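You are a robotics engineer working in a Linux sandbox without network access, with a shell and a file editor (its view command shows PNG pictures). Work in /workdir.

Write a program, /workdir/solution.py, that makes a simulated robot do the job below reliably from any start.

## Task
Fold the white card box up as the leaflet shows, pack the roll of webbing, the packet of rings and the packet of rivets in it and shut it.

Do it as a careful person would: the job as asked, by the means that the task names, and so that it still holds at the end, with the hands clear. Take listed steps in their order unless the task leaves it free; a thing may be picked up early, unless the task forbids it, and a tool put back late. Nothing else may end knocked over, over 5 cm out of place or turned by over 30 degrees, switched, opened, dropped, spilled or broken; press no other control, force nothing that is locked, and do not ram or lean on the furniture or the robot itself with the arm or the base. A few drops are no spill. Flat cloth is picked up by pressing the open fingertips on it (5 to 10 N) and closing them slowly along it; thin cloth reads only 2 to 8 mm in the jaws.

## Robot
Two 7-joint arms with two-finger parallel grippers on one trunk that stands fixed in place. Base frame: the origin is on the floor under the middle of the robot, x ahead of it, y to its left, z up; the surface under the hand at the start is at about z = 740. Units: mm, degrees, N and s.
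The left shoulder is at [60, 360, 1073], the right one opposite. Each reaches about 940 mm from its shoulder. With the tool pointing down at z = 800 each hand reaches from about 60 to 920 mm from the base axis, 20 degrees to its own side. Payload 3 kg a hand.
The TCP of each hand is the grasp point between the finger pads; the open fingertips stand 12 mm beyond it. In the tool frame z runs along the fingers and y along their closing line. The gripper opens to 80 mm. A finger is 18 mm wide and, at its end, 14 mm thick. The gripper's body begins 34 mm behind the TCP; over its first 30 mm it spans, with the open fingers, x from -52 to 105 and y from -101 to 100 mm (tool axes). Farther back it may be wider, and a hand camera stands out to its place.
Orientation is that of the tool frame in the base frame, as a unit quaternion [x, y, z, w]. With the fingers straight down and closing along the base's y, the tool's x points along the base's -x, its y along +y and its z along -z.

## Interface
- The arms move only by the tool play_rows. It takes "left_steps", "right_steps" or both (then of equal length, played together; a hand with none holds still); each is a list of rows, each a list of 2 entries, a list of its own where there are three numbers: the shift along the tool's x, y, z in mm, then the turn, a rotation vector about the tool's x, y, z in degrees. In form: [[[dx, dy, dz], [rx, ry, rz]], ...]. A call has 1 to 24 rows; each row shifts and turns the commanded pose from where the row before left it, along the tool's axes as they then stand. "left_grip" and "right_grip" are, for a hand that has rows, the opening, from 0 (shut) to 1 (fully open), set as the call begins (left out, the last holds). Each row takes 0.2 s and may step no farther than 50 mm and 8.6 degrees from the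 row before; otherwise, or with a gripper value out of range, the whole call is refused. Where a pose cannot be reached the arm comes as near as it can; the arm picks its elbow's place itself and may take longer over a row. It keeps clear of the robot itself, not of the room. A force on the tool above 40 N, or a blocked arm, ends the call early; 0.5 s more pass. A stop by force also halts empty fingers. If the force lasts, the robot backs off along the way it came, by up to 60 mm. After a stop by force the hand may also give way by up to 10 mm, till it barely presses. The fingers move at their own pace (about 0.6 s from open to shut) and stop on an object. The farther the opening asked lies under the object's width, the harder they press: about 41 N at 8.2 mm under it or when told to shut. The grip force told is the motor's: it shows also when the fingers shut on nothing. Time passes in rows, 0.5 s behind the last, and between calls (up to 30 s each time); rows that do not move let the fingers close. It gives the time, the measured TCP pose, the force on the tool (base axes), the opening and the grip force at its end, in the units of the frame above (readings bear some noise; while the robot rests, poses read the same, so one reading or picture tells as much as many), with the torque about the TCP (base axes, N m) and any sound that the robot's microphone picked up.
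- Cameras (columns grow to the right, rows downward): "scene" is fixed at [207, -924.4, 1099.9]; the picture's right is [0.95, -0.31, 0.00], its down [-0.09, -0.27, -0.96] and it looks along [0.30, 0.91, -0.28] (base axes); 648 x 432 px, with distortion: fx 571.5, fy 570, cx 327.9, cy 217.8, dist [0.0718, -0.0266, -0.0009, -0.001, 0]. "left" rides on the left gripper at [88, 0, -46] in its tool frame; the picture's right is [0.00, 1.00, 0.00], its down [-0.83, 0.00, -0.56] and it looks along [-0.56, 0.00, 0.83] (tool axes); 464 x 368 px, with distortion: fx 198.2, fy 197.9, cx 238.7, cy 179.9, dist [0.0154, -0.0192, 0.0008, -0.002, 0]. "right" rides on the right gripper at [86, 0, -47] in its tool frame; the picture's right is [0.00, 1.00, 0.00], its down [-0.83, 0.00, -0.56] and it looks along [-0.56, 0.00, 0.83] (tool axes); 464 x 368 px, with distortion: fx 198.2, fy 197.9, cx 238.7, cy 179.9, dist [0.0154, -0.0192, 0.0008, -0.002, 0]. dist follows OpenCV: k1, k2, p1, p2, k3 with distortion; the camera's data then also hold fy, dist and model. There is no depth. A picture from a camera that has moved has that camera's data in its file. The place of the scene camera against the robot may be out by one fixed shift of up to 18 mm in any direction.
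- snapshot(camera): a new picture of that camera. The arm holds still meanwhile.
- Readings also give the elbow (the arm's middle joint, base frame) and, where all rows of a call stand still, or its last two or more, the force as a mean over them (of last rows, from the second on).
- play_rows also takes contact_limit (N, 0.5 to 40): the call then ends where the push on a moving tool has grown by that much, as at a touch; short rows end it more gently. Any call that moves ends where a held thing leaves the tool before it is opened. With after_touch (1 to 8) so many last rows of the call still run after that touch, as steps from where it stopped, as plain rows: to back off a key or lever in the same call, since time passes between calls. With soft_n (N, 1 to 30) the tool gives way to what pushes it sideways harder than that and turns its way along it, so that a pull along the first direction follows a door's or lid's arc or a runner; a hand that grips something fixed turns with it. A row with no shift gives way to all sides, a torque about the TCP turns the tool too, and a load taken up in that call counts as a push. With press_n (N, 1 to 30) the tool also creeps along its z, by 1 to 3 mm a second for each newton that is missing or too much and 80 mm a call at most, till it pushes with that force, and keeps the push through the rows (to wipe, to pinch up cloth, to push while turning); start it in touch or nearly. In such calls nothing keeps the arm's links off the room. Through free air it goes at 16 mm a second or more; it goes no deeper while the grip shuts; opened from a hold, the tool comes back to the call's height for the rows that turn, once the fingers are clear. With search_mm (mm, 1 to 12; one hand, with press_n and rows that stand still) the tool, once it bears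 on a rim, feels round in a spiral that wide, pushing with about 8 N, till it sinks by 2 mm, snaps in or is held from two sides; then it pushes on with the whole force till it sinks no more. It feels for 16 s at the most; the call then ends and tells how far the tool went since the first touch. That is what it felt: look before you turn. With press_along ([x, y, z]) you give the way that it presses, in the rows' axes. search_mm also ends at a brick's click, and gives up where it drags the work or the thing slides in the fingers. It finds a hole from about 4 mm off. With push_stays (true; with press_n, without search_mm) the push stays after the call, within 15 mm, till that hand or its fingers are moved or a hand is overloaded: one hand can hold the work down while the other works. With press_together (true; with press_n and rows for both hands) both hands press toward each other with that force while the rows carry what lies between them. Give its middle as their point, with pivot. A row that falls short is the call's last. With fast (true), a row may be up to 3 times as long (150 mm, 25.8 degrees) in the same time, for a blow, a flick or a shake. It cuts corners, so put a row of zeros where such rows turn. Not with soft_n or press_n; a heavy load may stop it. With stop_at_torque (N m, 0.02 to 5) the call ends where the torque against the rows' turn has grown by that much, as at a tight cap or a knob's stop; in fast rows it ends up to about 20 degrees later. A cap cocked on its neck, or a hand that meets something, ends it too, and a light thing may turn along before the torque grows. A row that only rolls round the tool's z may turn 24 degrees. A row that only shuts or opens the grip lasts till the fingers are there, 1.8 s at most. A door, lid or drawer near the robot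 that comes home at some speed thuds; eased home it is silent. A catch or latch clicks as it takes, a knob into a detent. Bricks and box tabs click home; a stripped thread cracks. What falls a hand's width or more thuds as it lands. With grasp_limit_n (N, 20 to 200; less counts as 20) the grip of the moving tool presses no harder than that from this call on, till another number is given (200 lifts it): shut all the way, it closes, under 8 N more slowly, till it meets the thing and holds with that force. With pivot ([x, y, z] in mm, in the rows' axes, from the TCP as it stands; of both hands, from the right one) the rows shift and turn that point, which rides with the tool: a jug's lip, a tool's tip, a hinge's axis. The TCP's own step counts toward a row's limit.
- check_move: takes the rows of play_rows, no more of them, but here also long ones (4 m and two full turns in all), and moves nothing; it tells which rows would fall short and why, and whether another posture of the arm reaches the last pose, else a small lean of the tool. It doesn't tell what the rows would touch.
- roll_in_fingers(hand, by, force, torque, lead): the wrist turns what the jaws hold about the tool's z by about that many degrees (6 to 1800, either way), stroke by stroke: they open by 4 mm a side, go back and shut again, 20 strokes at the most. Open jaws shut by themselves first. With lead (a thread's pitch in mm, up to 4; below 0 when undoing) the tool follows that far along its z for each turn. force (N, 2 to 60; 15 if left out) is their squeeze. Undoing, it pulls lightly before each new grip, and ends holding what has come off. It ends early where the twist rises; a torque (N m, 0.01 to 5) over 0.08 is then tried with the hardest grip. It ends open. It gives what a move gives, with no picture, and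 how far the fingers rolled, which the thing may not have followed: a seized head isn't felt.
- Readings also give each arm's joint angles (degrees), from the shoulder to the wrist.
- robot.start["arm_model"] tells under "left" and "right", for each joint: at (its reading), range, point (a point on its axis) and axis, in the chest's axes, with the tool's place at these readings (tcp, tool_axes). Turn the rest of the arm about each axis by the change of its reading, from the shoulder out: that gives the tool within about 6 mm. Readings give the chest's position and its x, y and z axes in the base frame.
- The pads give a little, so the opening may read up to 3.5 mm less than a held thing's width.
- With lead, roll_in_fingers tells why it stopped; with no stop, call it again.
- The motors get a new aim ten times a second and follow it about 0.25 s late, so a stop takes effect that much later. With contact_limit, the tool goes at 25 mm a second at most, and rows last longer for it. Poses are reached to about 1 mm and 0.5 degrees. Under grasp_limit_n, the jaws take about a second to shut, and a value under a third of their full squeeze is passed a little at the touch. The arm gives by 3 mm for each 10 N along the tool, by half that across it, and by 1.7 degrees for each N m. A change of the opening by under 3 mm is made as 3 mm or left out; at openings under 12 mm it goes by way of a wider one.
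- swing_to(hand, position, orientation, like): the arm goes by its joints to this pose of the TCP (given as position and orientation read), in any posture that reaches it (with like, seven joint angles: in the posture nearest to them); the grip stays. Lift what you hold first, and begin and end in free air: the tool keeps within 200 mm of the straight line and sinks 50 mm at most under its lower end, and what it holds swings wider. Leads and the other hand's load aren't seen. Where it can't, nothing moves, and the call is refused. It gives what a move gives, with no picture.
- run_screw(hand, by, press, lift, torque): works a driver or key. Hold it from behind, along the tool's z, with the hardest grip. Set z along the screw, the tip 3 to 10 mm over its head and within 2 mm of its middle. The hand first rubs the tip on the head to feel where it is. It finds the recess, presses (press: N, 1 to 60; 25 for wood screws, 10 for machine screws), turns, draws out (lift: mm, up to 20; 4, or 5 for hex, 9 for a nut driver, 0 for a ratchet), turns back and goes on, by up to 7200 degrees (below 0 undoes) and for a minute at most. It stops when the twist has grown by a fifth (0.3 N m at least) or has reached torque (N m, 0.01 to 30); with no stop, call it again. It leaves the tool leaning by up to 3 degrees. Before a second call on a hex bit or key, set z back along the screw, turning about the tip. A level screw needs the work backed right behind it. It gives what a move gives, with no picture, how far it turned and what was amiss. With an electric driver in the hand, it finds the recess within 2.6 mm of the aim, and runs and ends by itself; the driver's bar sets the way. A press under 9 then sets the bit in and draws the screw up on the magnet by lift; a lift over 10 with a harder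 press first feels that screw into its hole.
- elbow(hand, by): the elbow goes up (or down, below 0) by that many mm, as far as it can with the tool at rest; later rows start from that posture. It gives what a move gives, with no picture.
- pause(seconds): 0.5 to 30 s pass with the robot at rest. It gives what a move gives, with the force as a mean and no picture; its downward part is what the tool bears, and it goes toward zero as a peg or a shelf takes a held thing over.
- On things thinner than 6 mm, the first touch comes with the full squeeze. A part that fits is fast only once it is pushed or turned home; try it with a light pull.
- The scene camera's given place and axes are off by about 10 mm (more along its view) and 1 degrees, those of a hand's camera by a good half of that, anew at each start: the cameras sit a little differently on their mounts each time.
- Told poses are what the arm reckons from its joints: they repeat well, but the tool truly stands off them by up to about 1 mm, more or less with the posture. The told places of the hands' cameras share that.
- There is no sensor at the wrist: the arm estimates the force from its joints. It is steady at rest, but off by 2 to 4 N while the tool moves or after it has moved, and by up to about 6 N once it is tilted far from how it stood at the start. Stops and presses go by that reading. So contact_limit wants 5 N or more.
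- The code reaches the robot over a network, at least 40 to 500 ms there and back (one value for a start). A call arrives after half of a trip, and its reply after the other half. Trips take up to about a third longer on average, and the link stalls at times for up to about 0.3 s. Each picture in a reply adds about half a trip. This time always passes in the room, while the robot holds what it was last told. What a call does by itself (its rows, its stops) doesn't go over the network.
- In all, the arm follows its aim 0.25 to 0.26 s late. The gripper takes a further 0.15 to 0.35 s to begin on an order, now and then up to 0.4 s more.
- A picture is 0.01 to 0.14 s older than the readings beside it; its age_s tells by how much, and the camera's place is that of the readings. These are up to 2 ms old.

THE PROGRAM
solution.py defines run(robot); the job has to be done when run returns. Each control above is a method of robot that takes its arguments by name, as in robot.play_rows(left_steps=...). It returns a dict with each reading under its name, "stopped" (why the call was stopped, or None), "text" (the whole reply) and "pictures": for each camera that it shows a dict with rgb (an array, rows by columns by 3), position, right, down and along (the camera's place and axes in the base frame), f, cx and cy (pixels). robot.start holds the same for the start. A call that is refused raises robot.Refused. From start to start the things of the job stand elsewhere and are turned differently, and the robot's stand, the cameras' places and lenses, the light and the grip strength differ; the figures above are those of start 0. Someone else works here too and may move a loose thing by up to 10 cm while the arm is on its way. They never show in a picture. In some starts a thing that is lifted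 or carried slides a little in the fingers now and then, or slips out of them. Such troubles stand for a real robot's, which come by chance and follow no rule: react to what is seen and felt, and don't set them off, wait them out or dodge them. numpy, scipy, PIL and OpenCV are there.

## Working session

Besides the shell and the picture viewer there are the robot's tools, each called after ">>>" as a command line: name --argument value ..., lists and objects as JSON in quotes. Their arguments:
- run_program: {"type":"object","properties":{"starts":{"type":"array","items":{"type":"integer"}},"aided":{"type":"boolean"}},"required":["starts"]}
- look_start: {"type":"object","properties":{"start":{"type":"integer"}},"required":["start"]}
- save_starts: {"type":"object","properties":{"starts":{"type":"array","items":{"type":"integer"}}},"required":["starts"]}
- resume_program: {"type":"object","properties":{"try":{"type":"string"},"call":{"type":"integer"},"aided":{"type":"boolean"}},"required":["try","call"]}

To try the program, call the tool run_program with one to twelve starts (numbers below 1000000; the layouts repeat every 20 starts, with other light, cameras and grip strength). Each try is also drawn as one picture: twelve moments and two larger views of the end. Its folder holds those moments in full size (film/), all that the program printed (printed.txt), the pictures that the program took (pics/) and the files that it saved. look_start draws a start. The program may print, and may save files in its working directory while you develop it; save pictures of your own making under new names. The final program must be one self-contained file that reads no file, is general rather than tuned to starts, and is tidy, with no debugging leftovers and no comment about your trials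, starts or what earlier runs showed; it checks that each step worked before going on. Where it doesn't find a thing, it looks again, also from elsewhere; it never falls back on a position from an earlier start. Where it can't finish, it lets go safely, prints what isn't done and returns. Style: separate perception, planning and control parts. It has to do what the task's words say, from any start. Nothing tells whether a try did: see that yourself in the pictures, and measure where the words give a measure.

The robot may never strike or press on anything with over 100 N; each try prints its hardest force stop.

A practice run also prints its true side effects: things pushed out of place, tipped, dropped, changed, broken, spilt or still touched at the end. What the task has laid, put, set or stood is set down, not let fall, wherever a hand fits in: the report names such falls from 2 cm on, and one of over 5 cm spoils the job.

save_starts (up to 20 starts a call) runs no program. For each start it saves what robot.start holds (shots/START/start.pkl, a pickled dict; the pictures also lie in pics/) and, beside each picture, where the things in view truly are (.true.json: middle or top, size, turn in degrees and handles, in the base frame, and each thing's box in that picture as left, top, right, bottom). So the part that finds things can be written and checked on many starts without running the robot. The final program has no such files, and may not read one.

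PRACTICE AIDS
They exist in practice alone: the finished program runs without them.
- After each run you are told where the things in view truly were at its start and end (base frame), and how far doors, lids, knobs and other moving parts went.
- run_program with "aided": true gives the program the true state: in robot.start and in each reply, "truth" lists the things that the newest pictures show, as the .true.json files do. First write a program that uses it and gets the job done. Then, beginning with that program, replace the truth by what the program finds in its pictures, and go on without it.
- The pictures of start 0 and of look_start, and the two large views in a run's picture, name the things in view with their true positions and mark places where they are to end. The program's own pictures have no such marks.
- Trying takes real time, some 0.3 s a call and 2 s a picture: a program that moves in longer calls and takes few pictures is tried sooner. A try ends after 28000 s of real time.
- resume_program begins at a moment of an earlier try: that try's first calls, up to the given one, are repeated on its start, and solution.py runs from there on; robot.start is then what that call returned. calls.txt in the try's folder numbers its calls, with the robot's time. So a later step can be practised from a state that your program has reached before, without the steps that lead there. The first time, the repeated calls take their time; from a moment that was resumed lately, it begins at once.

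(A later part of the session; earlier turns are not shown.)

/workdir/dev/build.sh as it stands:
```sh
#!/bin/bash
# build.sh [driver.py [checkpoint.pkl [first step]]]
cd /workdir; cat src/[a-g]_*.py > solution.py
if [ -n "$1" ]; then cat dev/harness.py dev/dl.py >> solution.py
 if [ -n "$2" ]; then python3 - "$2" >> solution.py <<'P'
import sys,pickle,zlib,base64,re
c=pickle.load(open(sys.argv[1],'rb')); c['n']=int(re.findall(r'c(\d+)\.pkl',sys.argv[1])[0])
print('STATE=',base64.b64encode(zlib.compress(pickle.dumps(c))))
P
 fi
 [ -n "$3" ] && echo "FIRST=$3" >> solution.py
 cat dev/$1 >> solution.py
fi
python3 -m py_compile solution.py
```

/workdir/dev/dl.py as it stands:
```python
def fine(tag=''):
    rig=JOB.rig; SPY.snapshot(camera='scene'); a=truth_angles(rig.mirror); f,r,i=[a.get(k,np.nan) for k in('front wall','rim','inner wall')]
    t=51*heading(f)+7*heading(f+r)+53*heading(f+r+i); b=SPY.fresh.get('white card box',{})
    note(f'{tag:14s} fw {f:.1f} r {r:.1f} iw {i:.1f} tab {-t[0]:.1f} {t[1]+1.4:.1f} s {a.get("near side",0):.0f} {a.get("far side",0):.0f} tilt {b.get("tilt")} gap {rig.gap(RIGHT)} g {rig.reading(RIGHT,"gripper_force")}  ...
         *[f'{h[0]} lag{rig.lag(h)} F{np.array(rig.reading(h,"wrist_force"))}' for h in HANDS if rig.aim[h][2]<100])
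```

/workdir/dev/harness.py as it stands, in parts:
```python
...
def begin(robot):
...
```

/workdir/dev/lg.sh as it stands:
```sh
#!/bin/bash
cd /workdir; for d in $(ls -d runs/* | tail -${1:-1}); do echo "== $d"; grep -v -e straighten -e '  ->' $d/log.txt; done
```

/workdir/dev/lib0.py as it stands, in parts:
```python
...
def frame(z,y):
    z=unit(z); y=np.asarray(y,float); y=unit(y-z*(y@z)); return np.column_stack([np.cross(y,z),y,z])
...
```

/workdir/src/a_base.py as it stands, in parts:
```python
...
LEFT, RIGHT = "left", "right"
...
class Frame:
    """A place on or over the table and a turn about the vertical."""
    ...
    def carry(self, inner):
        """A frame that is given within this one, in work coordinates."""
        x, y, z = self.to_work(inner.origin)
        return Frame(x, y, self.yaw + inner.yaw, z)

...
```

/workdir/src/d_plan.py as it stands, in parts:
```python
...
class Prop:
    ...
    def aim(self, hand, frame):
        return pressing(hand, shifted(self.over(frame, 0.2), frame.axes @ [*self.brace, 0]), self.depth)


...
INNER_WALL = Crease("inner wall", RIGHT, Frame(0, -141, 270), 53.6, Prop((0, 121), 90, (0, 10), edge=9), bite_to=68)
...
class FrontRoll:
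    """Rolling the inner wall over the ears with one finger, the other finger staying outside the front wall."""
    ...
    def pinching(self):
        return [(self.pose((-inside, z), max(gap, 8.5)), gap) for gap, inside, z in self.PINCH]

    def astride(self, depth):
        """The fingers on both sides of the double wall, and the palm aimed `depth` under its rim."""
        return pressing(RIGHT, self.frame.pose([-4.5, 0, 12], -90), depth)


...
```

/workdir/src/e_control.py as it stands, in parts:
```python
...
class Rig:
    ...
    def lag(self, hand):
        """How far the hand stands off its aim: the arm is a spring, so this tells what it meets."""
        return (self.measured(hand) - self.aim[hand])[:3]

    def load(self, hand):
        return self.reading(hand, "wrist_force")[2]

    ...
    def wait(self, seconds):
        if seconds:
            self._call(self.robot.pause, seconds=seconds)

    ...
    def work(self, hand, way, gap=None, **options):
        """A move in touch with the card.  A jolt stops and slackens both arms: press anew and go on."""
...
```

View /workdir/view/a.png

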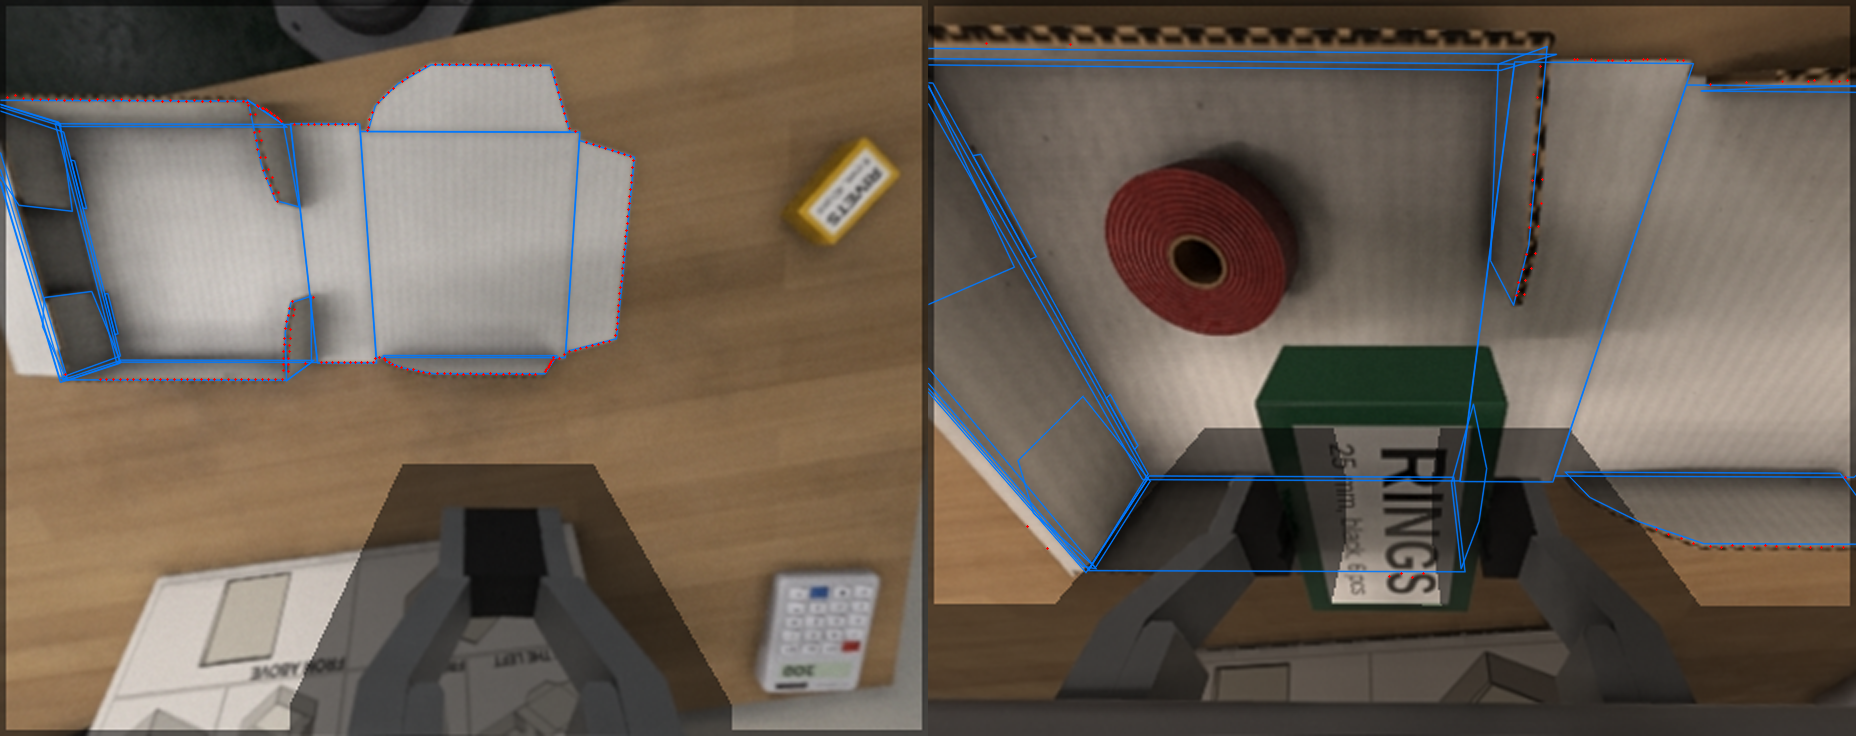

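```bash
cd /workdir && cat > dev/d3.py <<'E'
def run(robot):
    j=begin(robot); rig=j.rig; f=j.box.frame
    roll=FrontRoll(replace(f.carry(INNER_WALL.hinge),z=.2).carry(Frame(-2.3)))
    rig.aim[RIGHT]=roll.pinching()[-1][0]; rig.aim[LEFT]=rig.bearing_down[LEFT]=INNER_WALL.holder.aim(LEFT,f)
    fine('start'); depth=9.; pinch=PINCH
    rig.work(RIGHT,[rig.aim[RIGHT]]*3,15); rig.work(RIGHT,[roll.astride(0)],mm=4); fine('astride'); rig.work(RIGHT,[roll.astride(depth)],mm=2); fine('9')
    for turn in range(8):
        force=min(28+1.3*turn,35)
        while rig.load(RIGHT)<force and depth<19 and rig.clicks<2:
            depth+=np.clip((force-rig.load(RIGHT))/2.8,.6,2); rig.work(RIGHT,[roll.astride(depth)],mm=.7)
        if turn==0: fine('pressed'); rig.work(RIGHT,[roll.astride(depth)]*7,pinch)
        else: rig.wait(5)
        fine(f'latch {depth:.1f}')
        if rig.clicks>=2: break
        if CENTRE:
            off=(rig.lag(RIGHT)@roll.frame.axes)[0]
            if abs(off)>1: roll.frame=roll.frame.carry(Frame(.7*off)); rig.work(RIGHT,[roll.astride(depth)],mm=.7); fine('centred')
PINCH,CENTRE=8,1
E
bash dev/build.sh d3.py runs/081_start19/c134.pkl
```

```text
(no output)
```

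>>> resume_program --try "081_start19" --call 159 --aided true

```text
start 19: the program ran to its end; ended at 431 s after 26 calls; force stops 0; side effects: set box front is still touched; set box inner is still touched; set box back is still touched; set box roll is still touched; picture: runs/082_start19/film.png
truly, at the start (base frame, mm): white card box middle [678.0, -32.0, 741.0], turned 24.0 degrees; roll of webbing middle [613.0, -278.0, 750.0], turned 178.0 degrees; white card box inside top [677.0, -30.0, 743.0], turned 24.0 degrees; packet of rings middle [663.0, -436.0, 750.0], turned -146.0 degrees; packet of rivets middle [634.0, 392.0, 750.0], turned -47.0 degrees; white card box left lid wing middle [490.0, 128.0, 741.0], turned to 0.0 degrees (shut 90.0, open 0.0); white card box lid middle [589.0, 169.0, 741.0], turned to -0.0 degrees (shut 90.0, open 0.0); white card box left back ear middle [526.0, 23.0, 741.0], turned to 0.0 degrees (shut 90.0, open 0.0); white card box back wall middle [632.0, 71.0, 741.0], turned to -0.0 degrees (shut 90.0, open 0.0); white card box lid flap middle [548.0, 262.0, 741.0], turned to -0.0 degrees (shut 90.0, open 0.0); white card box left front ear middle [616.0, -182.0, 741.0], turned to -0.0 degrees (shut 90.0, open 0.0); white card box right lid wing middle [685.0, 215.0, 741.0], turned to 0.0 degrees (shut 90.0, open 0.0); white card box left side middle [571.0, -79.0, 741.0], turned to 0.0 degrees (shut 90.0, open 0.0); white card box right back ear middle [740.0, 118.0, 741.0], turned to 0.0 degrees (shut 90.0, open 0.0); white card box inner wall middle [746.0, -187.0, 741.0], turned to -0.0 degrees (shut 90.0, open 0.0); white card box wall top middle [735.0, -161.0, 741.0], turned to -0.0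 degrees (shut 90.0, open 0.0)
truly, at the end (base frame, mm): white card box middle [586.0, -107.0, 741.0], turned -12.0 degrees; roll of webbing middle [540.0, -457.0, 750.0], turned 178.0 degrees; white card box inside top [586.0, -105.0, 743.0], turned -12.0 degrees; packet of rings middle [663.0, -436.0, 750.0], turned -146.0 degrees; packet of rivets middle [634.0, 392.0, 750.0], turned -47.0 degrees; white card box front wall middle [569.0, -192.0, 767.0], turned to 89.6 degrees (shut 90.0, open 0.0); white card box inner wall middle [570.0, -185.0, 768.0], turned to 99.4 degrees (shut 90.0, open 0.0); white card box back wall middle [609.0, 3.0, 741.0], turned to -0.0 degrees (shut 90.0, open 0.0); white card box wall top middle [569.0, -188.0, 793.0], turned to 81.0 degrees (shut 90.0, open 0.0); white card box left front ear middle [508.0, -176.0, 767.0], turned to 89.6 degrees (shut 90.0, open 0.0); white card box right front ear middle [631.0, -201.0, 767.0], turned to 89.6 degrees (shut 90.0, open 0.0); white card box left back ear middle [541.0, -9.0, 767.0], turned to 84.0 degrees (shut 90.0, open 0.0); white card box right back ear middle [666.0, -34.0, 767.0], turned to 82.4 degrees (shut 90.0, open 0.0); white card box lid middle [630.0, 108.0, 741.0], turned to 0.0 degrees (shut 90.0, open 0.0); white card box left side middle [496.0, -88.0, 767.0], turned to 89.1 degrees (shut 90.0, open 0.0); white card box right side middle [676.0, -125.0, 767.0], turned to 89.1 degrees (shut 90.0, open 0.0)
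truly, parts that move: white card box left lid wing turns from 90 (shut) to 0 (open) degrees: 0 at the start, 0 to 0.1 on the way, 0.1 at the end; white card box lid turns from 90 (shut) to 0 (open) degrees: -0 at the start, -0.1 to 0.1 on the way, 0 at the end; white card box left back ear turns from 90 (shut) to 0 (open) degrees: 0 at the start, -50.1 to 162 on the way, 84 at the end; white card box back wall turns from 90 (shut) to 0 (open) degrees: -0 at the start, -0.1 to 1.8 on the way, -0 at the end; white card box lid flap turns from 90 (shut) to 0 (open) degrees: -0 at the start, -0 to 0.1 on the way, 0.1 at the end; white card box left front ear turns from 90 (shut) to 0 (open) degrees: -0 at the start, -46 to 161.7 on the way, 89.6 at the end; white card box right lid wing turns from 90 (shut) to 0 (open) degrees: 0 at the start, 0 to 0.1 on the way, 0.1 at the end; white card box left side turns from 90 (shut) to 0 (open) degrees: 0 at the start, 0 to 152.2 on the way, 89.1 at the end
```

```bash
cd /workdir && sed -i 's/^PINCH,CENTRE=.*/PINCH,CENTRE=9.5,0/' dev/d3.py && bash dev/build.sh d3.py runs/081_start19/c134.pkl
```

```text
(no output)
```

>>> resume_program --try "081_start19" --call 159 --aided true

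```text
start 19: the program ran to its end; ended at 456 s after 36 calls; force stops 0; side effects: set box front is still touched; set box inner is still touched; set box back is still touched; set box roll is still touched; picture: runs/083_start19/film.png
truly, at the start (base frame, mm): white card box middle [678.0, -32.0, 741.0], turned 24.0 degrees; roll of webbing middle [613.0, -278.0, 750.0], turned 178.0 degrees; white card box inside top [677.0, -30.0, 743.0], turned 24.0 degrees; packet of rings middle [663.0, -436.0, 750.0], turned -146.0 degrees; packet of rivets middle [634.0, 392.0, 750.0], turned -47.0 degrees; white card box left lid wing middle [490.0, 128.0, 741.0], turned to 0.0 degrees (shut 90.0, open 0.0); white card box lid middle [589.0, 169.0, 741.0], turned to -0.0 degrees (shut 90.0, open 0.0); white card box left back ear middle [526.0, 23.0, 741.0], turned to 0.0 degrees (shut 90.0, open 0.0); white card box back wall middle [632.0, 71.0, 741.0], turned to -0.0 degrees (shut 90.0, open 0.0); white card box lid flap middle [548.0, 262.0, 741.0], turned to -0.0 degrees (shut 90.0, open 0.0); white card box left front ear middle [616.0, -182.0, 741.0], turned to -0.0 degrees (shut 90.0, open 0.0); white card box right lid wing middle [685.0, 215.0, 741.0], turned to 0.0 degrees (shut 90.0, open 0.0); white card box left side middle [571.0, -79.0, 741.0], turned to 0.0 degrees (shut 90.0, open 0.0); white card box right back ear middle [740.0, 118.0, 741.0], turned to 0.0 degrees (shut 90.0, open 0.0); white card box inner wall middle [746.0, -187.0, 741.0], turned to -0.0 degrees (shut 90.0, open 0.0); white card box wall top middle [735.0, -161.0, 741.0], turned to -0.0 degrees (shut 90.0, open 0.0)
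truly, at the end (base frame, mm): white card box middle [586.0, -106.0, 741.0], turned -12.0 degrees; white card box inside top [587.0, -105.0, 743.0], turned -12.0 degrees; packet of rings middle [663.0, -436.0, 750.0], turned -146.0 degrees; packet of rivets middle [634.0, 392.0, 750.0], turned -47.0 degrees; white card box front wall middle [569.0, -191.0, 767.0], turned to 89.8 degrees (shut 90.0, open 0.0); white card box inner wall middle [570.0, -184.0, 770.0], turned to 107.9 degrees (shut 90.0, open 0.0); white card box back wall middle [609.0, 4.0, 741.0], turned to -0.0 degrees (shut 90.0, open 0.0); white card box wall top middle [569.0, -188.0, 794.0], turned to 69.9 degrees (shut 90.0, open 0.0); white card box left front ear middle [508.0, -176.0, 767.0], turned to 89.6 degrees (shut 90.0, open 0.0); white card box right front ear middle [631.0, -201.0, 767.0], turned to 89.6 degrees (shut 90.0, open 0.0); white card box left back ear middle [541.0, -9.0, 767.0], turned to 84.0 degrees (shut 90.0, open 0.0); white card box right back ear middle [666.0, -34.0, 767.0], turned to 82.4 degrees (shut 90.0, open 0.0); white card box lid middle [630.0, 108.0, 741.0], turned to 0.0 degrees (shut 90.0, open 0.0); white card box left side middle [496.0, -88.0, 767.0], turned to 89.1 degrees (shut 90.0, open 0.0); white card box right side middle [676.0, -125.0, 767.0], turned to 89.1 degrees (shut 90.0, open 0.0); white card box left lid wing middle [526.0, 133.0, 742.0], turned to 0.2 degrees (shut 90.0, open 0.0)
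truly, parts that move: white card box left lid wing turns from 90 (shut) to 0 (open) degrees: 0 at the start, 0 to 0.2 on the way, 0.2 at the end; white card box lid turns from 90 (shut) to 0 (open) degrees: -0 at the start, -0 to 0.1 on the way, 0 at the end; white card box left back ear turns from 90 (shut) to 0 (open) degrees: 0 at the start, 0 to 84 on the way, 84 at the end; white card box back wall turns from 90 (shut) to 0 (open) degrees: -0 at the start, -0 to -0 on the way, -0 at the end; white card box lid flap turns from 90 (shut) to 0 (open) degrees: -0 at the start, -0 to -0 on the way, -0 at the end; white card box left front ear turns from 90 (shut) to 0 (open) degrees: -0 at the start, -0 to 90 on the way, 89.6 at the end; white card box right lid wing turns from 90 (shut) to 0 (open) degrees: 0 at the start, 0 to 0 on the way, 0 at the end; white card box left side turns from 90 (shut) to 0 (open) degrees: 0 at the start, 0 to 89.1 on the way, 89.1 at the end
```

```bash
cd /workdir; bash dev/lg.sh 2 | sed 's/np.float64//g; s/l lag.*r lag/r lag/' | cut -c1-190
```

```text
== runs/082_start19
[135] start          fw 90.6 r 38.4 iw 128.4 tab 16.5 6.1 s 88 88 tilt 0 gap 11.6 g 41.7 clicks 0 r lag[ 1.1 -0.9  6.7] F[-5.3 -3.5 17.1]
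[138] astride        fw 90.5 r 41.9 iw 126.2 tab 15.6 5.6 s 89 89 tilt 0 gap 16.6 g 7.2 clicks 0 r lag[-0.  -0.3  0. ] F[-2.9 -1.2  4.4]
[140] 9              fw 90.4 r 44.7 iw 124.5 tab 14.9 5.2 s 89 89 tilt 0 gap 16.1 g 5.9 clicks 0 r lag[2.5 0.2 8.5] F[-2.8 -0.8 21. ]
[144] pressed        fw 90.3 r 45.8 iw 123.6 tab 14.8 5.1 s 89 89 tilt 0 gap 16.1 g 5.1 clicks 0 r lag[ 3.4  0.4 12.2] F[-3.1 -2.9 29.7]
[146] latch 12.7     fw 90.5 r 55.9 iw 121.2 tab 8.5 3.3 s 89 89 tilt 0 gap 10.6 g 13.2 clicks 0 r lag[ 3.  -2.1 11.5] F[-0.9 -4.5 27.6]
[148] centred        fw 90.5 r 56.8 iw 120.6 tab 8.3 3.2 s 89 89 tilt 0 gap 10.4 g 12.1 clicks 0 r lag[ 3.2 -1.2 11.4] F[-0.9 -3.5 28.1]
[151] latch 13.3     fw 90.4 r 60.6 iw 118.2 tab 7.2 2.8 s 89 89 tilt 0 gap 9.7 g 9.6 clicks 0 r lag[ 3.5 -1.5 11.6] F[-1.7 -4.2 29.1]
[156] latch 15.2     fw 90.0 r 69.9 iw 109.9 tab 6.8 1.8 s 89 89 tilt 0 gap 9.5 g 8.7 clicks 0 r lag[ 3.9 -1.4 12.7] F[ 0.  -2.8 29.8]
[160] latch 16.6     fw 89.6 r 80.9 iw 99.5 tab 6.5 0.6 s 89 89 tilt 0 gap 9.5 g 8.2 clicks 2 r lag[ 4.3 -1.3 13.1] F[-0.4 -6.1 33.6]
== runs/083_start19
[135] start          fw 90.6 r 38.7 iw 128.3 tab 16.3 6.1 s 88 88 tilt 0 gap 11.6 g 41.7 clicks 0 r lag[ 1.1 -0.9  6.7] F[-5.3 -3.5 17.1]
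[138] astride        fw 90.5 r 41.8 iw 126.3 tab 15.6 5.6 s 89 89 tilt 0 gap 16.7 g 6.7 clicks 0 r lag[-0.1 -0.2 -0.1] F[-2.8  0.4  4.3]
[140] 9              fw 90.4 r 44.5 iw 124.5 tab 15.0 5.3 s 89 89 tilt 0 gap 16.3 g 5.8 clicks 0 r lag[2.5 0.4 8.5] F[-3.  -0.9 21.1]
[144] pressed        fw 90.3 r 45.4 iw 123.8 tab 14.9 5.2 s 89 89 tilt 0 gap 16.3 g 5.5 clicks 0 r lag[ 3.4  0.6 11.8] F[-3.4 -2.8 30. ]
[146] latch 12.4     fw 90.5 r 52.7 iw 122.4 tab 10.1 3.7 s 89 89 tilt 0 gap 11.9 g 13.9 clicks 0 r lag[ 3.1 -1.5 11.3] F[-2.4 -3.5 26.9]
[151] latch 14.5     fw 90.4 r 55.7 iw 120.4 tab 9.4 3.4 s 89 89 tilt 0 gap 11.3 g 11.7 clicks 0 r lag[ 3.6 -1.5 13.1] F[-3.8 -3.8 31.5]
[153] latch 14.5     fw 90.4 r 56.5 iw 120.0 tab 9.1 3.3 s 89 89 tilt 0 gap 11.2 g 11.2 clicks 0 r lag[ 3.7 -1.5 13.1] F[-3.5 -3.9 31.3]
[157] latch 15.7     fw 90.4 r 57.9 iw 118.9 tab 8.9 3.1 s 89 89 tilt 0 gap 11.0 g 10.0 clicks 0 r lag[ 4.  -1.5 14.2] F[-2.3 -3.  32.7]
[161] latch 16.9     fw 90.1 r 62.6 iw 114.6 tab 8.8 2.7 s 89 89 tilt 0 gap 11.1 g 10.4 clicks 0 r lag[ 4.2 -1.3 15.2] F[-3.  -3.3 34.5]
[163] latch 16.9     fw 89.9 r 66.0 iw 111.5 tab 8.7 2.3 s 89 89 tilt 0 gap 11.0 g 10.3 clicks 0 r lag[ 4.2 -1.4 14.9] F[-2.8 -3.1 33.6]
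[168] latch 18.7     fw 89.8 r 69.8 iw 107.8 tab 8.8 1.9 s 89 89 tilt 0 gap 11.0 g 10.3 clicks 0 r lag[ 4.8 -1.1 16. ] F[-1.4 -4.4 36. ]
[170] latch 18.7     fw 89.8 r 69.9 iw 107.9 tab 8.6 1.9 s 89 89 tilt 0 gap 11.0 g 9.5 clicks 0 r lag[ 4.7 -1.  16. ] F[-1.7 -4.6 36.6]
```

```bash
cd /workdir && wc -l src/*.py && cat src/a_base.py src/b_model.py
```

```text
  142 src/a_base.py
  128 src/b_model.py
  394 src/c_percept.py
  497 src/d_plan.py
  223 src/e_control.py
  534 src/f_job.py
   36 src/g_run.py
 1954 total
"""Fold a card mailer box, pack three things in it and shut it.

Everything is reckoned in the work frame: the base frame with z counted from the table, mirrored
when needed so that the lid lies on the side of the hand called LEFT.  A hand's pose is the vector
[x, y, z, turn, lean_x, lean_y]: the TCP, the bearing of the tool's x (the camera's side) and the
lean of the hand's back.  Units are mm, degrees and N.
"""
import re
from dataclasses import dataclass, field, replace

import cv2
import numpy as np
from scipy import ndimage
from scipy.optimize import least_squares
from scipy.spatial.transform import Rotation

# ======================================================================================
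# Geometry
# ======================================================================================

LEFT, RIGHT = "left", "right"
HANDS = (LEFT, RIGHT)
TABLE_Z = 740.0
TIP = np.array([0.0, 0.0, 12.0])
FINGER_WIDTH, FINGER_THICKNESS, WIDE_OPEN = 18.0, 14.0, 80.0
SHOULDER = {LEFT: np.array([60.0, 360.0]), RIGHT: np.array([60.0, -360.0])}
LEAST_TURN = {LEFT: -80.0, RIGHT: 80.0}


def sin(degrees):
    return np.sin(np.radians(degrees))


def cos(degrees):
    return np.cos(np.radians(degrees))


def heading(degrees):
    return np.array([cos(degrees), sin(degrees)])


def bearing(vector):
    return np.degrees(np.arctan2(vector[1], vector[0]))


def unit(vector):
    return np.asarray(vector, float) / np.linalg.norm(vector)


def wrap(degrees, period=360.0):
    return (degrees + period / 2) % period - period / 2


def rotation(vector):
    return Rotation.from_rotvec(np.radians(vector)).as_matrix()


def attitude(pose):
    """The tool's axes, as columns, at a pose."""
    turn, lean_x, lean_y = pose[3:]
    return rotation([-lean_y, lean_x, 0]) @ rotation([0, 0, turn - 180]) @ np.diag([-1.0, 1, -1])


def tool_point(pose, point=TIP):
    return pose[:3] + attitude(pose) @ point


def shifted(pose, shift):
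    return pose + np.r_[shift, 0, 0, 0]


def at_height(pose, z):
    return np.r_[pose[:2], z, pose[3:]]


def densify(ways, mm, degrees):
    """Cut ways of equal length, each beginning where its hand stands, into short steps that keep pace."""
    moments = np.swapaxes(ways, 0, 1)
    poses = []
    for start, step in zip(moments, np.diff(moments, axis=0)):
        size = max(np.linalg.norm(step[:, :3], axis=1).max() / mm, 1.05 * np.linalg.norm(step[:, 3:], axis=1).max() / degrees)
        count = max(1, int(np.ceil(size - 1e-6)))
        poses += [start + step * k / count for k in range(1, count + 1)]
    return np.swapaxes(poses, 0, 1)


def other(hand):
    return LEFT if hand == RIGHT else RIGHT


def turn_for(hand, direction):
    """The wrist turn that gives this bearing within the hand's range."""
    return LEAST_TURN[hand] + (direction - LEAST_TURN[hand]) % 360


@dataclass(frozen=True)
class Frame:
    """A place on or over the table and a turn about the vertical."""
    x: float = 0.0
    y: float = 0.0
    yaw: float = 0.0
    z: float = 0.0

    @property
    def origin(self):
        return np.array([self.x, self.y, self.z])

    @property
    def axes(self):
        return rotation([0, 0, self.yaw])

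    def to_work(self, points):
        points = np.asarray(points, float)
        n = points.shape[-1]
        return points @ self.axes[:n, :n].T + self.origin[:n]

    def to_local(self, points):
        points = np.asarray(points, float)
        n = points.shape[-1]
        return (points - self.origin[:n]) @ self.axes[:n, :n]

    def distance(self, frame):
        return np.linalg.norm(self.origin - frame.origin)

    def carry(self, inner):
        """A frame that is given within this one, in work coordinates."""
        x, y, z = self.to_work(inner.origin)
        return Frame(x, y, self.yaw + inner.yaw, z)

    def pose(self, place, turn, lean=(0, 0), point=TIP):
        """The hand's pose that puts a point of the tool at a place, all given in this frame."""
        pose = np.r_[0, 0, 0, turn + self.yaw, self.axes[:2, :2] @ np.asarray(lean, float)]
        pose[:3] = self.to_work(place) - attitude(pose) @ np.asarray(point, float)
        return pose


class Trouble(Exception):
    """A step did not go as planned; it may be tried again after a new look."""


class GiveUp(Exception):
    """The job cannot be finished."""


# ======================================================================================
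# The box and the things to pack
# ======================================================================================
# The box's own frame has its origin under the middle of the base and y toward the lid; +x is the
# side far from the robot.  A crease's angle is 0 while flat and 90 in the finished box.

CARD = 2.8
FAR, NEAR = 1, -1
WALL_DEPTH, RIM_DEPTH, INNER_DEPTH, LID_DEPTH, TUCK_DEPTH = 51.0, 7.0, 50.0, 163.0, 42.5
SIDE_HINGE, EAR_HINGE, WING_HINGE = 91.5, 83.2, 87.0
FRONT_HINGE, BACK_HINGE = -86.6, 86.6
RIM_HINGE = FRONT_HINGE - WALL_DEPTH
INNER_HINGE = RIM_HINGE - RIM_DEPTH
LID_HINGE = BACK_HINGE + WALL_DEPTH
FLAP_HINGE = LID_HINGE + LID_DEPTH
WALL_TOP = 54.0
SHUT = {"back wall": 88.0, "lid": 92.0, "flap": 88.0}


def part(sign, name):
    return ("far " if sign == FAR else "near ") + name


@dataclass(frozen=True)
class Panel:
    parent: str
    hinge: tuple
    axis: tuple
    outline: list


def cut_pattern():
    def whole(half):
        return half + [(-x, y) for x, y in reversed(half)]

    def strip(parent, hinge, end, root_width, end_width):
        return Panel(parent, (0, hinge), (np.sign(end - hinge), 0), whole([(root_width, hinge), (end_width, end)]))

    panels = {
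        "base": strip("", FRONT_HINGE, BACK_HINGE, SIDE_HINGE, SIDE_HINGE),
        "front wall": strip("base", FRONT_HINGE, RIM_HINGE, 93, 93),
        "rim": strip("front wall", RIM_HINGE, INNER_HINGE, 90, 90),
        "inner wall": strip("rim", INNER_HINGE, INNER_HINGE - INNER_DEPTH, 88.3, 85.8),
        "back wall": strip("base", BACK_HINGE, LID_HINGE, 92, 92),
        "lid": strip("back wall", LID_HINGE, FLAP_HINGE, WING_HINGE, WING_HINGE),
        "flap": strip("lid", FLAP_HINGE, FLAP_HINGE + TUCK_DEPTH, 81.5, 70.2),
    }
    for sign in (FAR, NEAR):
        side = part(sign, "side")
        for name, parent, hinge, axis, outline in (
            ("side", "base", (sign * SIDE_HINGE, 0), (0, -sign),
             [(SIDE_HINGE, -83.2), (142.6, -83.2), (142.6, 83.2), (SIDE_HINGE, 83.2)]),
            ("front ear", side, (0, -EAR_HINGE), (-1, 0),
             [(94, -144.3), (131, -144.3), (140.6, -124.6), (140.6, -83.2), (94, -83.2)]),
            ("back ear", side, (0, EAR_HINGE), (1, 0),
             [(94, 83.2), (140.6, 83.2), (140.6, 120.4), (131, 140.6), (94, 140.6)]),
            ("wing", "lid", (sign * WING_HINGE, 0), (0, -sign),
             [(87, 143.4), (104, 150), (118, 167.4), (129.6, 191.4), (129.6, 276.4), (87, 293.4)]),
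            ("tab", "inner wall", (0, 0), (1, 0), [(33, -197.5), (67, -197.5), (67, -194.6), (33, -194.6)]),
        ):
            panels[part(sign, name)] = Panel(parent, hinge, axis, [(sign * x, y) for x, y in outline])
    return panels


PANELS = cut_pattern()


@dataclass(frozen=True)
class Box:
    """Where the box lies and how far each crease is folded."""
    frame: Frame
    angles: dict = field(default_factory=dict)

    def angle(self, name):
        return self.angles.get(name, 0.0)

    def bent(self, angles):
        return Box(self.frame, {**self.angles, **angles})

    def placements(self):
        """For each panel the turn and shift that take flat-card points into the work frame."""
        placed = {"": (self.frame.axes, self.frame.origin)}
        for name, panel in PANELS.items():
            turn, shift = placed[panel.parent]
            if self.angle(name):
                fold = rotation(np.r_[panel.axis, 0] * self.angle(name))
                hinge = np.r_[panel.hinge, CARD / 2]
                turn, shift = turn @ fold, turn @ (hinge - fold @ hinge) + shift
            placed[name] = turn, shift
        return placed

    def slabs(self):
        """For each panel the corners of its two faces."""
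        placed = self.placements()
        return {name: np.array([[(x, y, z) for x, y in panel.outline] for z in (0, CARD)]) @ placed[name][0].T
                + placed[name][1] for name, panel in PANELS.items()}


@dataclass(frozen=True)
class Goods:
    """A thing to pack: its size, its colour against the table's wood and its berth in the box."""
    name: str
    length: float
    width: float
    height: float
    round: bool
    hue: tuple
    berth: Frame

    @property
    def radius(self):
        return np.linalg.norm(self.corners()[:, :2], axis=1).max()

    def corners(self):
        if self.round:
            ring = [(self.length / 2 * cos(a), self.width / 2 * sin(a)) for a in range(0, 360, 15)]
        else:
            ring = [(a * self.length / 2, b * self.width / 2) for a, b in ((1, 1), (-1, 1), (-1, -1), (1, -1))]
        return np.array([(x, y, z) for z in (0, self.height) for x, y in ring])


GOODS = (
    Goods("roll of webbing", 52, 52, 20, True, (0.65, 0.26), Frame(-40, -9)),
    Goods("packet of rings", 80, 46, 20, False, (-0.6, 0.0), Frame(0, 52)),
    Goods("packet of rivets", 62, 40, 20, False, (0.08, -0.83), Frame(38, -22)),
)
```

```bash
cd /workdir && cat src/e_control.py
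```

```text
# ======================================================================================
# Control
# ======================================================================================

class Stopped(Trouble):
    """A move ended early; `rest` holds, for each hand, the poses that it did not reach."""

    def __init__(self, reason, rest):
        super().__init__(reason)
        self.rest = rest


class Rig:
    """The two arms and their cameras, in the work frame."""

    def __init__(self, robot):
        self.robot = robot
        self.reply = robot.start
        self.mirror = 1
        self.mounts = {hand: np.zeros(7) for hand in HANDS}
        self.aim = {hand: np.r_[0, 0, 0, 180.0, 0, 0] for hand in HANDS}
        self.bearing_down = {}
        self.inexact = set()
        self.clicks = 0
        self.headroom = TRAVEL_HEIGHT
        if "left_position" in self.reply:
            self._lose_aim(HANDS)

    # ---- readings

    def arm(self, hand):
        return hand if self.mirror > 0 else other(hand)

    @property
    def flip(self):
        return np.diag([1.0, self.mirror, 1.0])

    def reading(self, hand, name):
        return self.reply[f"{self.arm(hand)}_{name}"]

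    def measured(self, hand):
        place = self.flip @ self.reading(hand, "position") - [0, 0, TABLE_Z]
        axes = self.flip @ Rotation.from_quat(self.reading(hand, "orientation")).as_matrix() @ self.flip
        back = -axes[:, 2]
        slant = np.hypot(*back[:2])
        lean = back[:2] / max(slant, 1e-9) * np.degrees(np.arctan2(slant, back[2]))
        turn = bearing(rotation([-lean[1], lean[0], 0]).T @ axes[:, 0])
        return np.r_[place, self.aim[hand][3] + wrap(turn - self.aim[hand][3]), lean]

    def lag(self, hand):
        """How far the hand stands off its aim: the arm is a spring, so this tells what it meets."""
        return (self.measured(hand) - self.aim[hand])[:3]

    def load(self, hand):
        return self.reading(hand, "wrist_force")[2]

    def gap(self, hand):
        return self.reading(hand, "finger_gap")

    def holds_something(self, hand):
        return self.gap(hand) > 10 and self.reading(hand, "gripper_force") > 10

    def lowest_tip(self, hand):
        pose = self.measured(hand)
        return min(tool_point(pose, np.array([x, y, 12.0]))[2] for x in (-9, 9) for y in (-14, 14))

    def look(self, hand):
        arm = self.arm(hand)
        picture = self._ask(self.robot.snapshot, camera=arm)["pictures"][arm]
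        return View(picture, self.measured(hand), self.gap(hand), self.mirror, self.mounts[arm])

    def mirror_frame(self):
        self.mirror = -self.mirror
        self.aim = {hand: self.aim[other(hand)] * [1, -1, 1, -1, 1, -1] + [0, 0, 0, 360, 0, 0] for hand in HANDS}
        self.inexact = {other(hand) for hand in self.inexact}

    # ---- moving

    def _lose_aim(self, hands):
        self.inexact |= set(hands)
        for hand in hands:
            self.aim[hand] = self.measured(hand)

    def _ask(self, method, **arguments):
        try:
            reply = method(**arguments)
        except self.robot.Refused as refusal:
            raise Trouble(f"refused: {refusal}") from refusal
        self.clicks += sum(line.count("click") for line in reply["text"].splitlines() if "heard" in line)
        return reply

    def _call(self, method, **arguments):
        self.reply = self._ask(method, **arguments)

    def wait(self, seconds):
        if seconds:
            self._call(self.robot.pause, seconds=seconds)

    def _swing(self, hand, like):
        pose = self.aim[hand]
        self._call(self.robot.swing_to, hand=self.arm(hand), like=[float(angle) for angle in like],
                   position=(self.flip @ pose[:3] + [0, 0, TABLE_Z]).tolist(),
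                   orientation=Rotation.from_matrix(self.flip @ attitude(pose) @ self.flip).as_quat().tolist())
        self.inexact.discard(hand)

    def fix_aim(self, hand):
        """Rows are relative; after a stop, tell the arm its pose outright so that both agree on it."""
        if hand in self.inexact:
            self._swing(hand, self.reading(hand, "joint angles"))

    def straighten(self, hand):
        """An elbow that has wandered sideways would bring the forearms together: stand it upright again."""
        joints = self.reading(hand, "joint angles")
        if abs(joints[4]) > 8:
            note('straighten', hand, np.round(joints))
            self._swing(hand, [0, joints[1], 0, joints[3], 0, joints[5], 0])
            note('   ->', np.round(self.reading(hand, "joint angles")))

    def spread_elbow(self, hand, drop):
        """Swing the elbow out and down, which turns the forearm away from the other hand."""
        note('elbow', hand, np.round(self.reading(hand, "joint angles")), self.reading(hand, "elbow"))
        self._call(self.robot.elbow, hand=self.arm(hand), by=-drop)
        note('   =>', np.round(self.reading(hand, "joint angles")), self.reading(hand, "elbow"), self.lag(hand))

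    def _rows(self, start, poses):
        rows = []
        for pose in poses:
            axes = attitude(start)
            turn = Rotation.from_matrix(self.flip @ axes.T @ attitude(pose) @ self.flip).as_rotvec(degrees=True)
            rows.append([(self.flip @ axes.T @ (pose - start)[:3]).tolist(), turn.tolist()])
            start = pose
        return rows

    def play(self, ways, gaps=None, mm=40.0, degrees=8.3, **options):
        """Take the hands through their poses together; raises Stopped where that ends early."""
        dense = densify([[self.aim[hand], *way] for hand, way in ways.items()], mm, degrees)
        ways = dict(zip(ways, dense))
        for first in range(0, dense.shape[1], 24):
            arguments = dict(options)
            for hand, way in ways.items():
                arguments[self.arm(hand) + "_steps"] = self._rows(self.aim[hand], way[first:first + 24])
                if (gaps or {}).get(hand) is not None:
                    arguments[self.arm(hand) + "_grip"] = float(np.clip(gaps[hand] / WIDE_OPEN, 0, 1))
            self._call(self.robot.play_rows, **arguments)
            for hand, way in ways.items():
                self.aim[hand] = way[first:first + 24][-1]
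            short = re.search(r".*short by.*", self.reply["text"])
            if self.reply["stopped"] or short:
                reason = str(self.reply["stopped"] or short.group())
                self._lose_aim(HANDS if self.reply["stopped"] else ways)
                row = re.search(r"row (\d+)", reason)
                done = first + (int(row.group(1)) - 1 if row else 0)
                raise Stopped(reason, {hand: way[done:] for hand, way in ways.items()})

    def move(self, hand, way, gap=None, **options):
        self.play({hand: way}, {hand: gap}, **options)

    def grip(self, hand, gap, rows=5, **options):
        self.move(hand, [self.aim[hand]] * rows, gap, **options)

    def work(self, hand, way, gap=None, **options):
        """A move in touch with the card.  A jolt stops and slackens both arms: press anew and go on."""
        for _ in range(2):
            try:
                return self.move(hand, way, gap, **options)
            except Stopped as stop:
                way = stop.rest[hand]
                holder = other(hand)
                if holder in self.bearing_down:
                    self.move(holder, [self.bearing_down[holder]], mm=2)
        return self.move(hand, way, gap, **options)

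    def touch(self, hand, way, force, gap=None):
        """Move gently till something is met; tells whether it was."""
        try:
            self.move(hand, way, gap, mm=3, contact_limit=force)
        except Stopped:
            return True
        return False

    def skim(self, hand, pose_at, floor, height):
        """Bring the fingertips down to this height over the floor, as measured.  Gives the aim that it took."""
        aim = height
        for _ in range(4):
            self.work(hand, [pose_at(aim)], mm=0.5)
            excess = self.lowest_tip(hand) - floor - height
            if excess < 0.1:
                break
            aim -= min(0.6, excess + 0.2)
        return aim

    def travel(self, hand, goal, gap=None, height=0.0):
        """Up, across and down to a pose."""
        height = max(height, self.headroom)
        if hand in self.inexact:
            self.move(hand, [at_height(self.aim[hand], max(height, self.aim[hand][2]))])
            self.fix_aim(hand)
        start = self.aim[hand]
        if gap is not None or not np.allclose(start, goal, atol=0.01):
            self.move(hand, [at_height(start, max(height, start[2])), at_height(goal, max(height, goal[2])), goal], gap)

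    def bear_down(self, hand, prop, frame):
        """Press the fingertips on the card and leave them there."""
        if prop.elbow_drop:
            self.travel(hand, at_height(prop.over(frame, 0), TRAVEL_HEIGHT), prop.gap)
            self.spread_elbow(hand, prop.elbow_drop)
        self.travel(hand, prop.over(frame, 6), prop.gap)
        self.bearing_down[hand] = prop.aim(hand, frame)
        self.work(hand, [prop.over(frame, 0.5), self.bearing_down[hand]], mm=2)
        if not 0.25 * prop.depth < self.lag(hand)[2] < prop.depth + 5:
            raise Trouble("the fingers do not bear on the card")

    def let_up(self, hand):
        """Back out along the fingers."""
        self.bearing_down.pop(hand, None)
        return shifted(self.aim[hand], -14 * attitude(self.aim[hand])[:, 2])

    def lift_off(self, hand):
        clear = self.let_up(hand)
        if self.aim[hand][2] < TRAVEL_HEIGHT - 1:
            self.work(hand, [clear, at_height(clear, max(TRAVEL_HEIGHT, clear[2]))])
```

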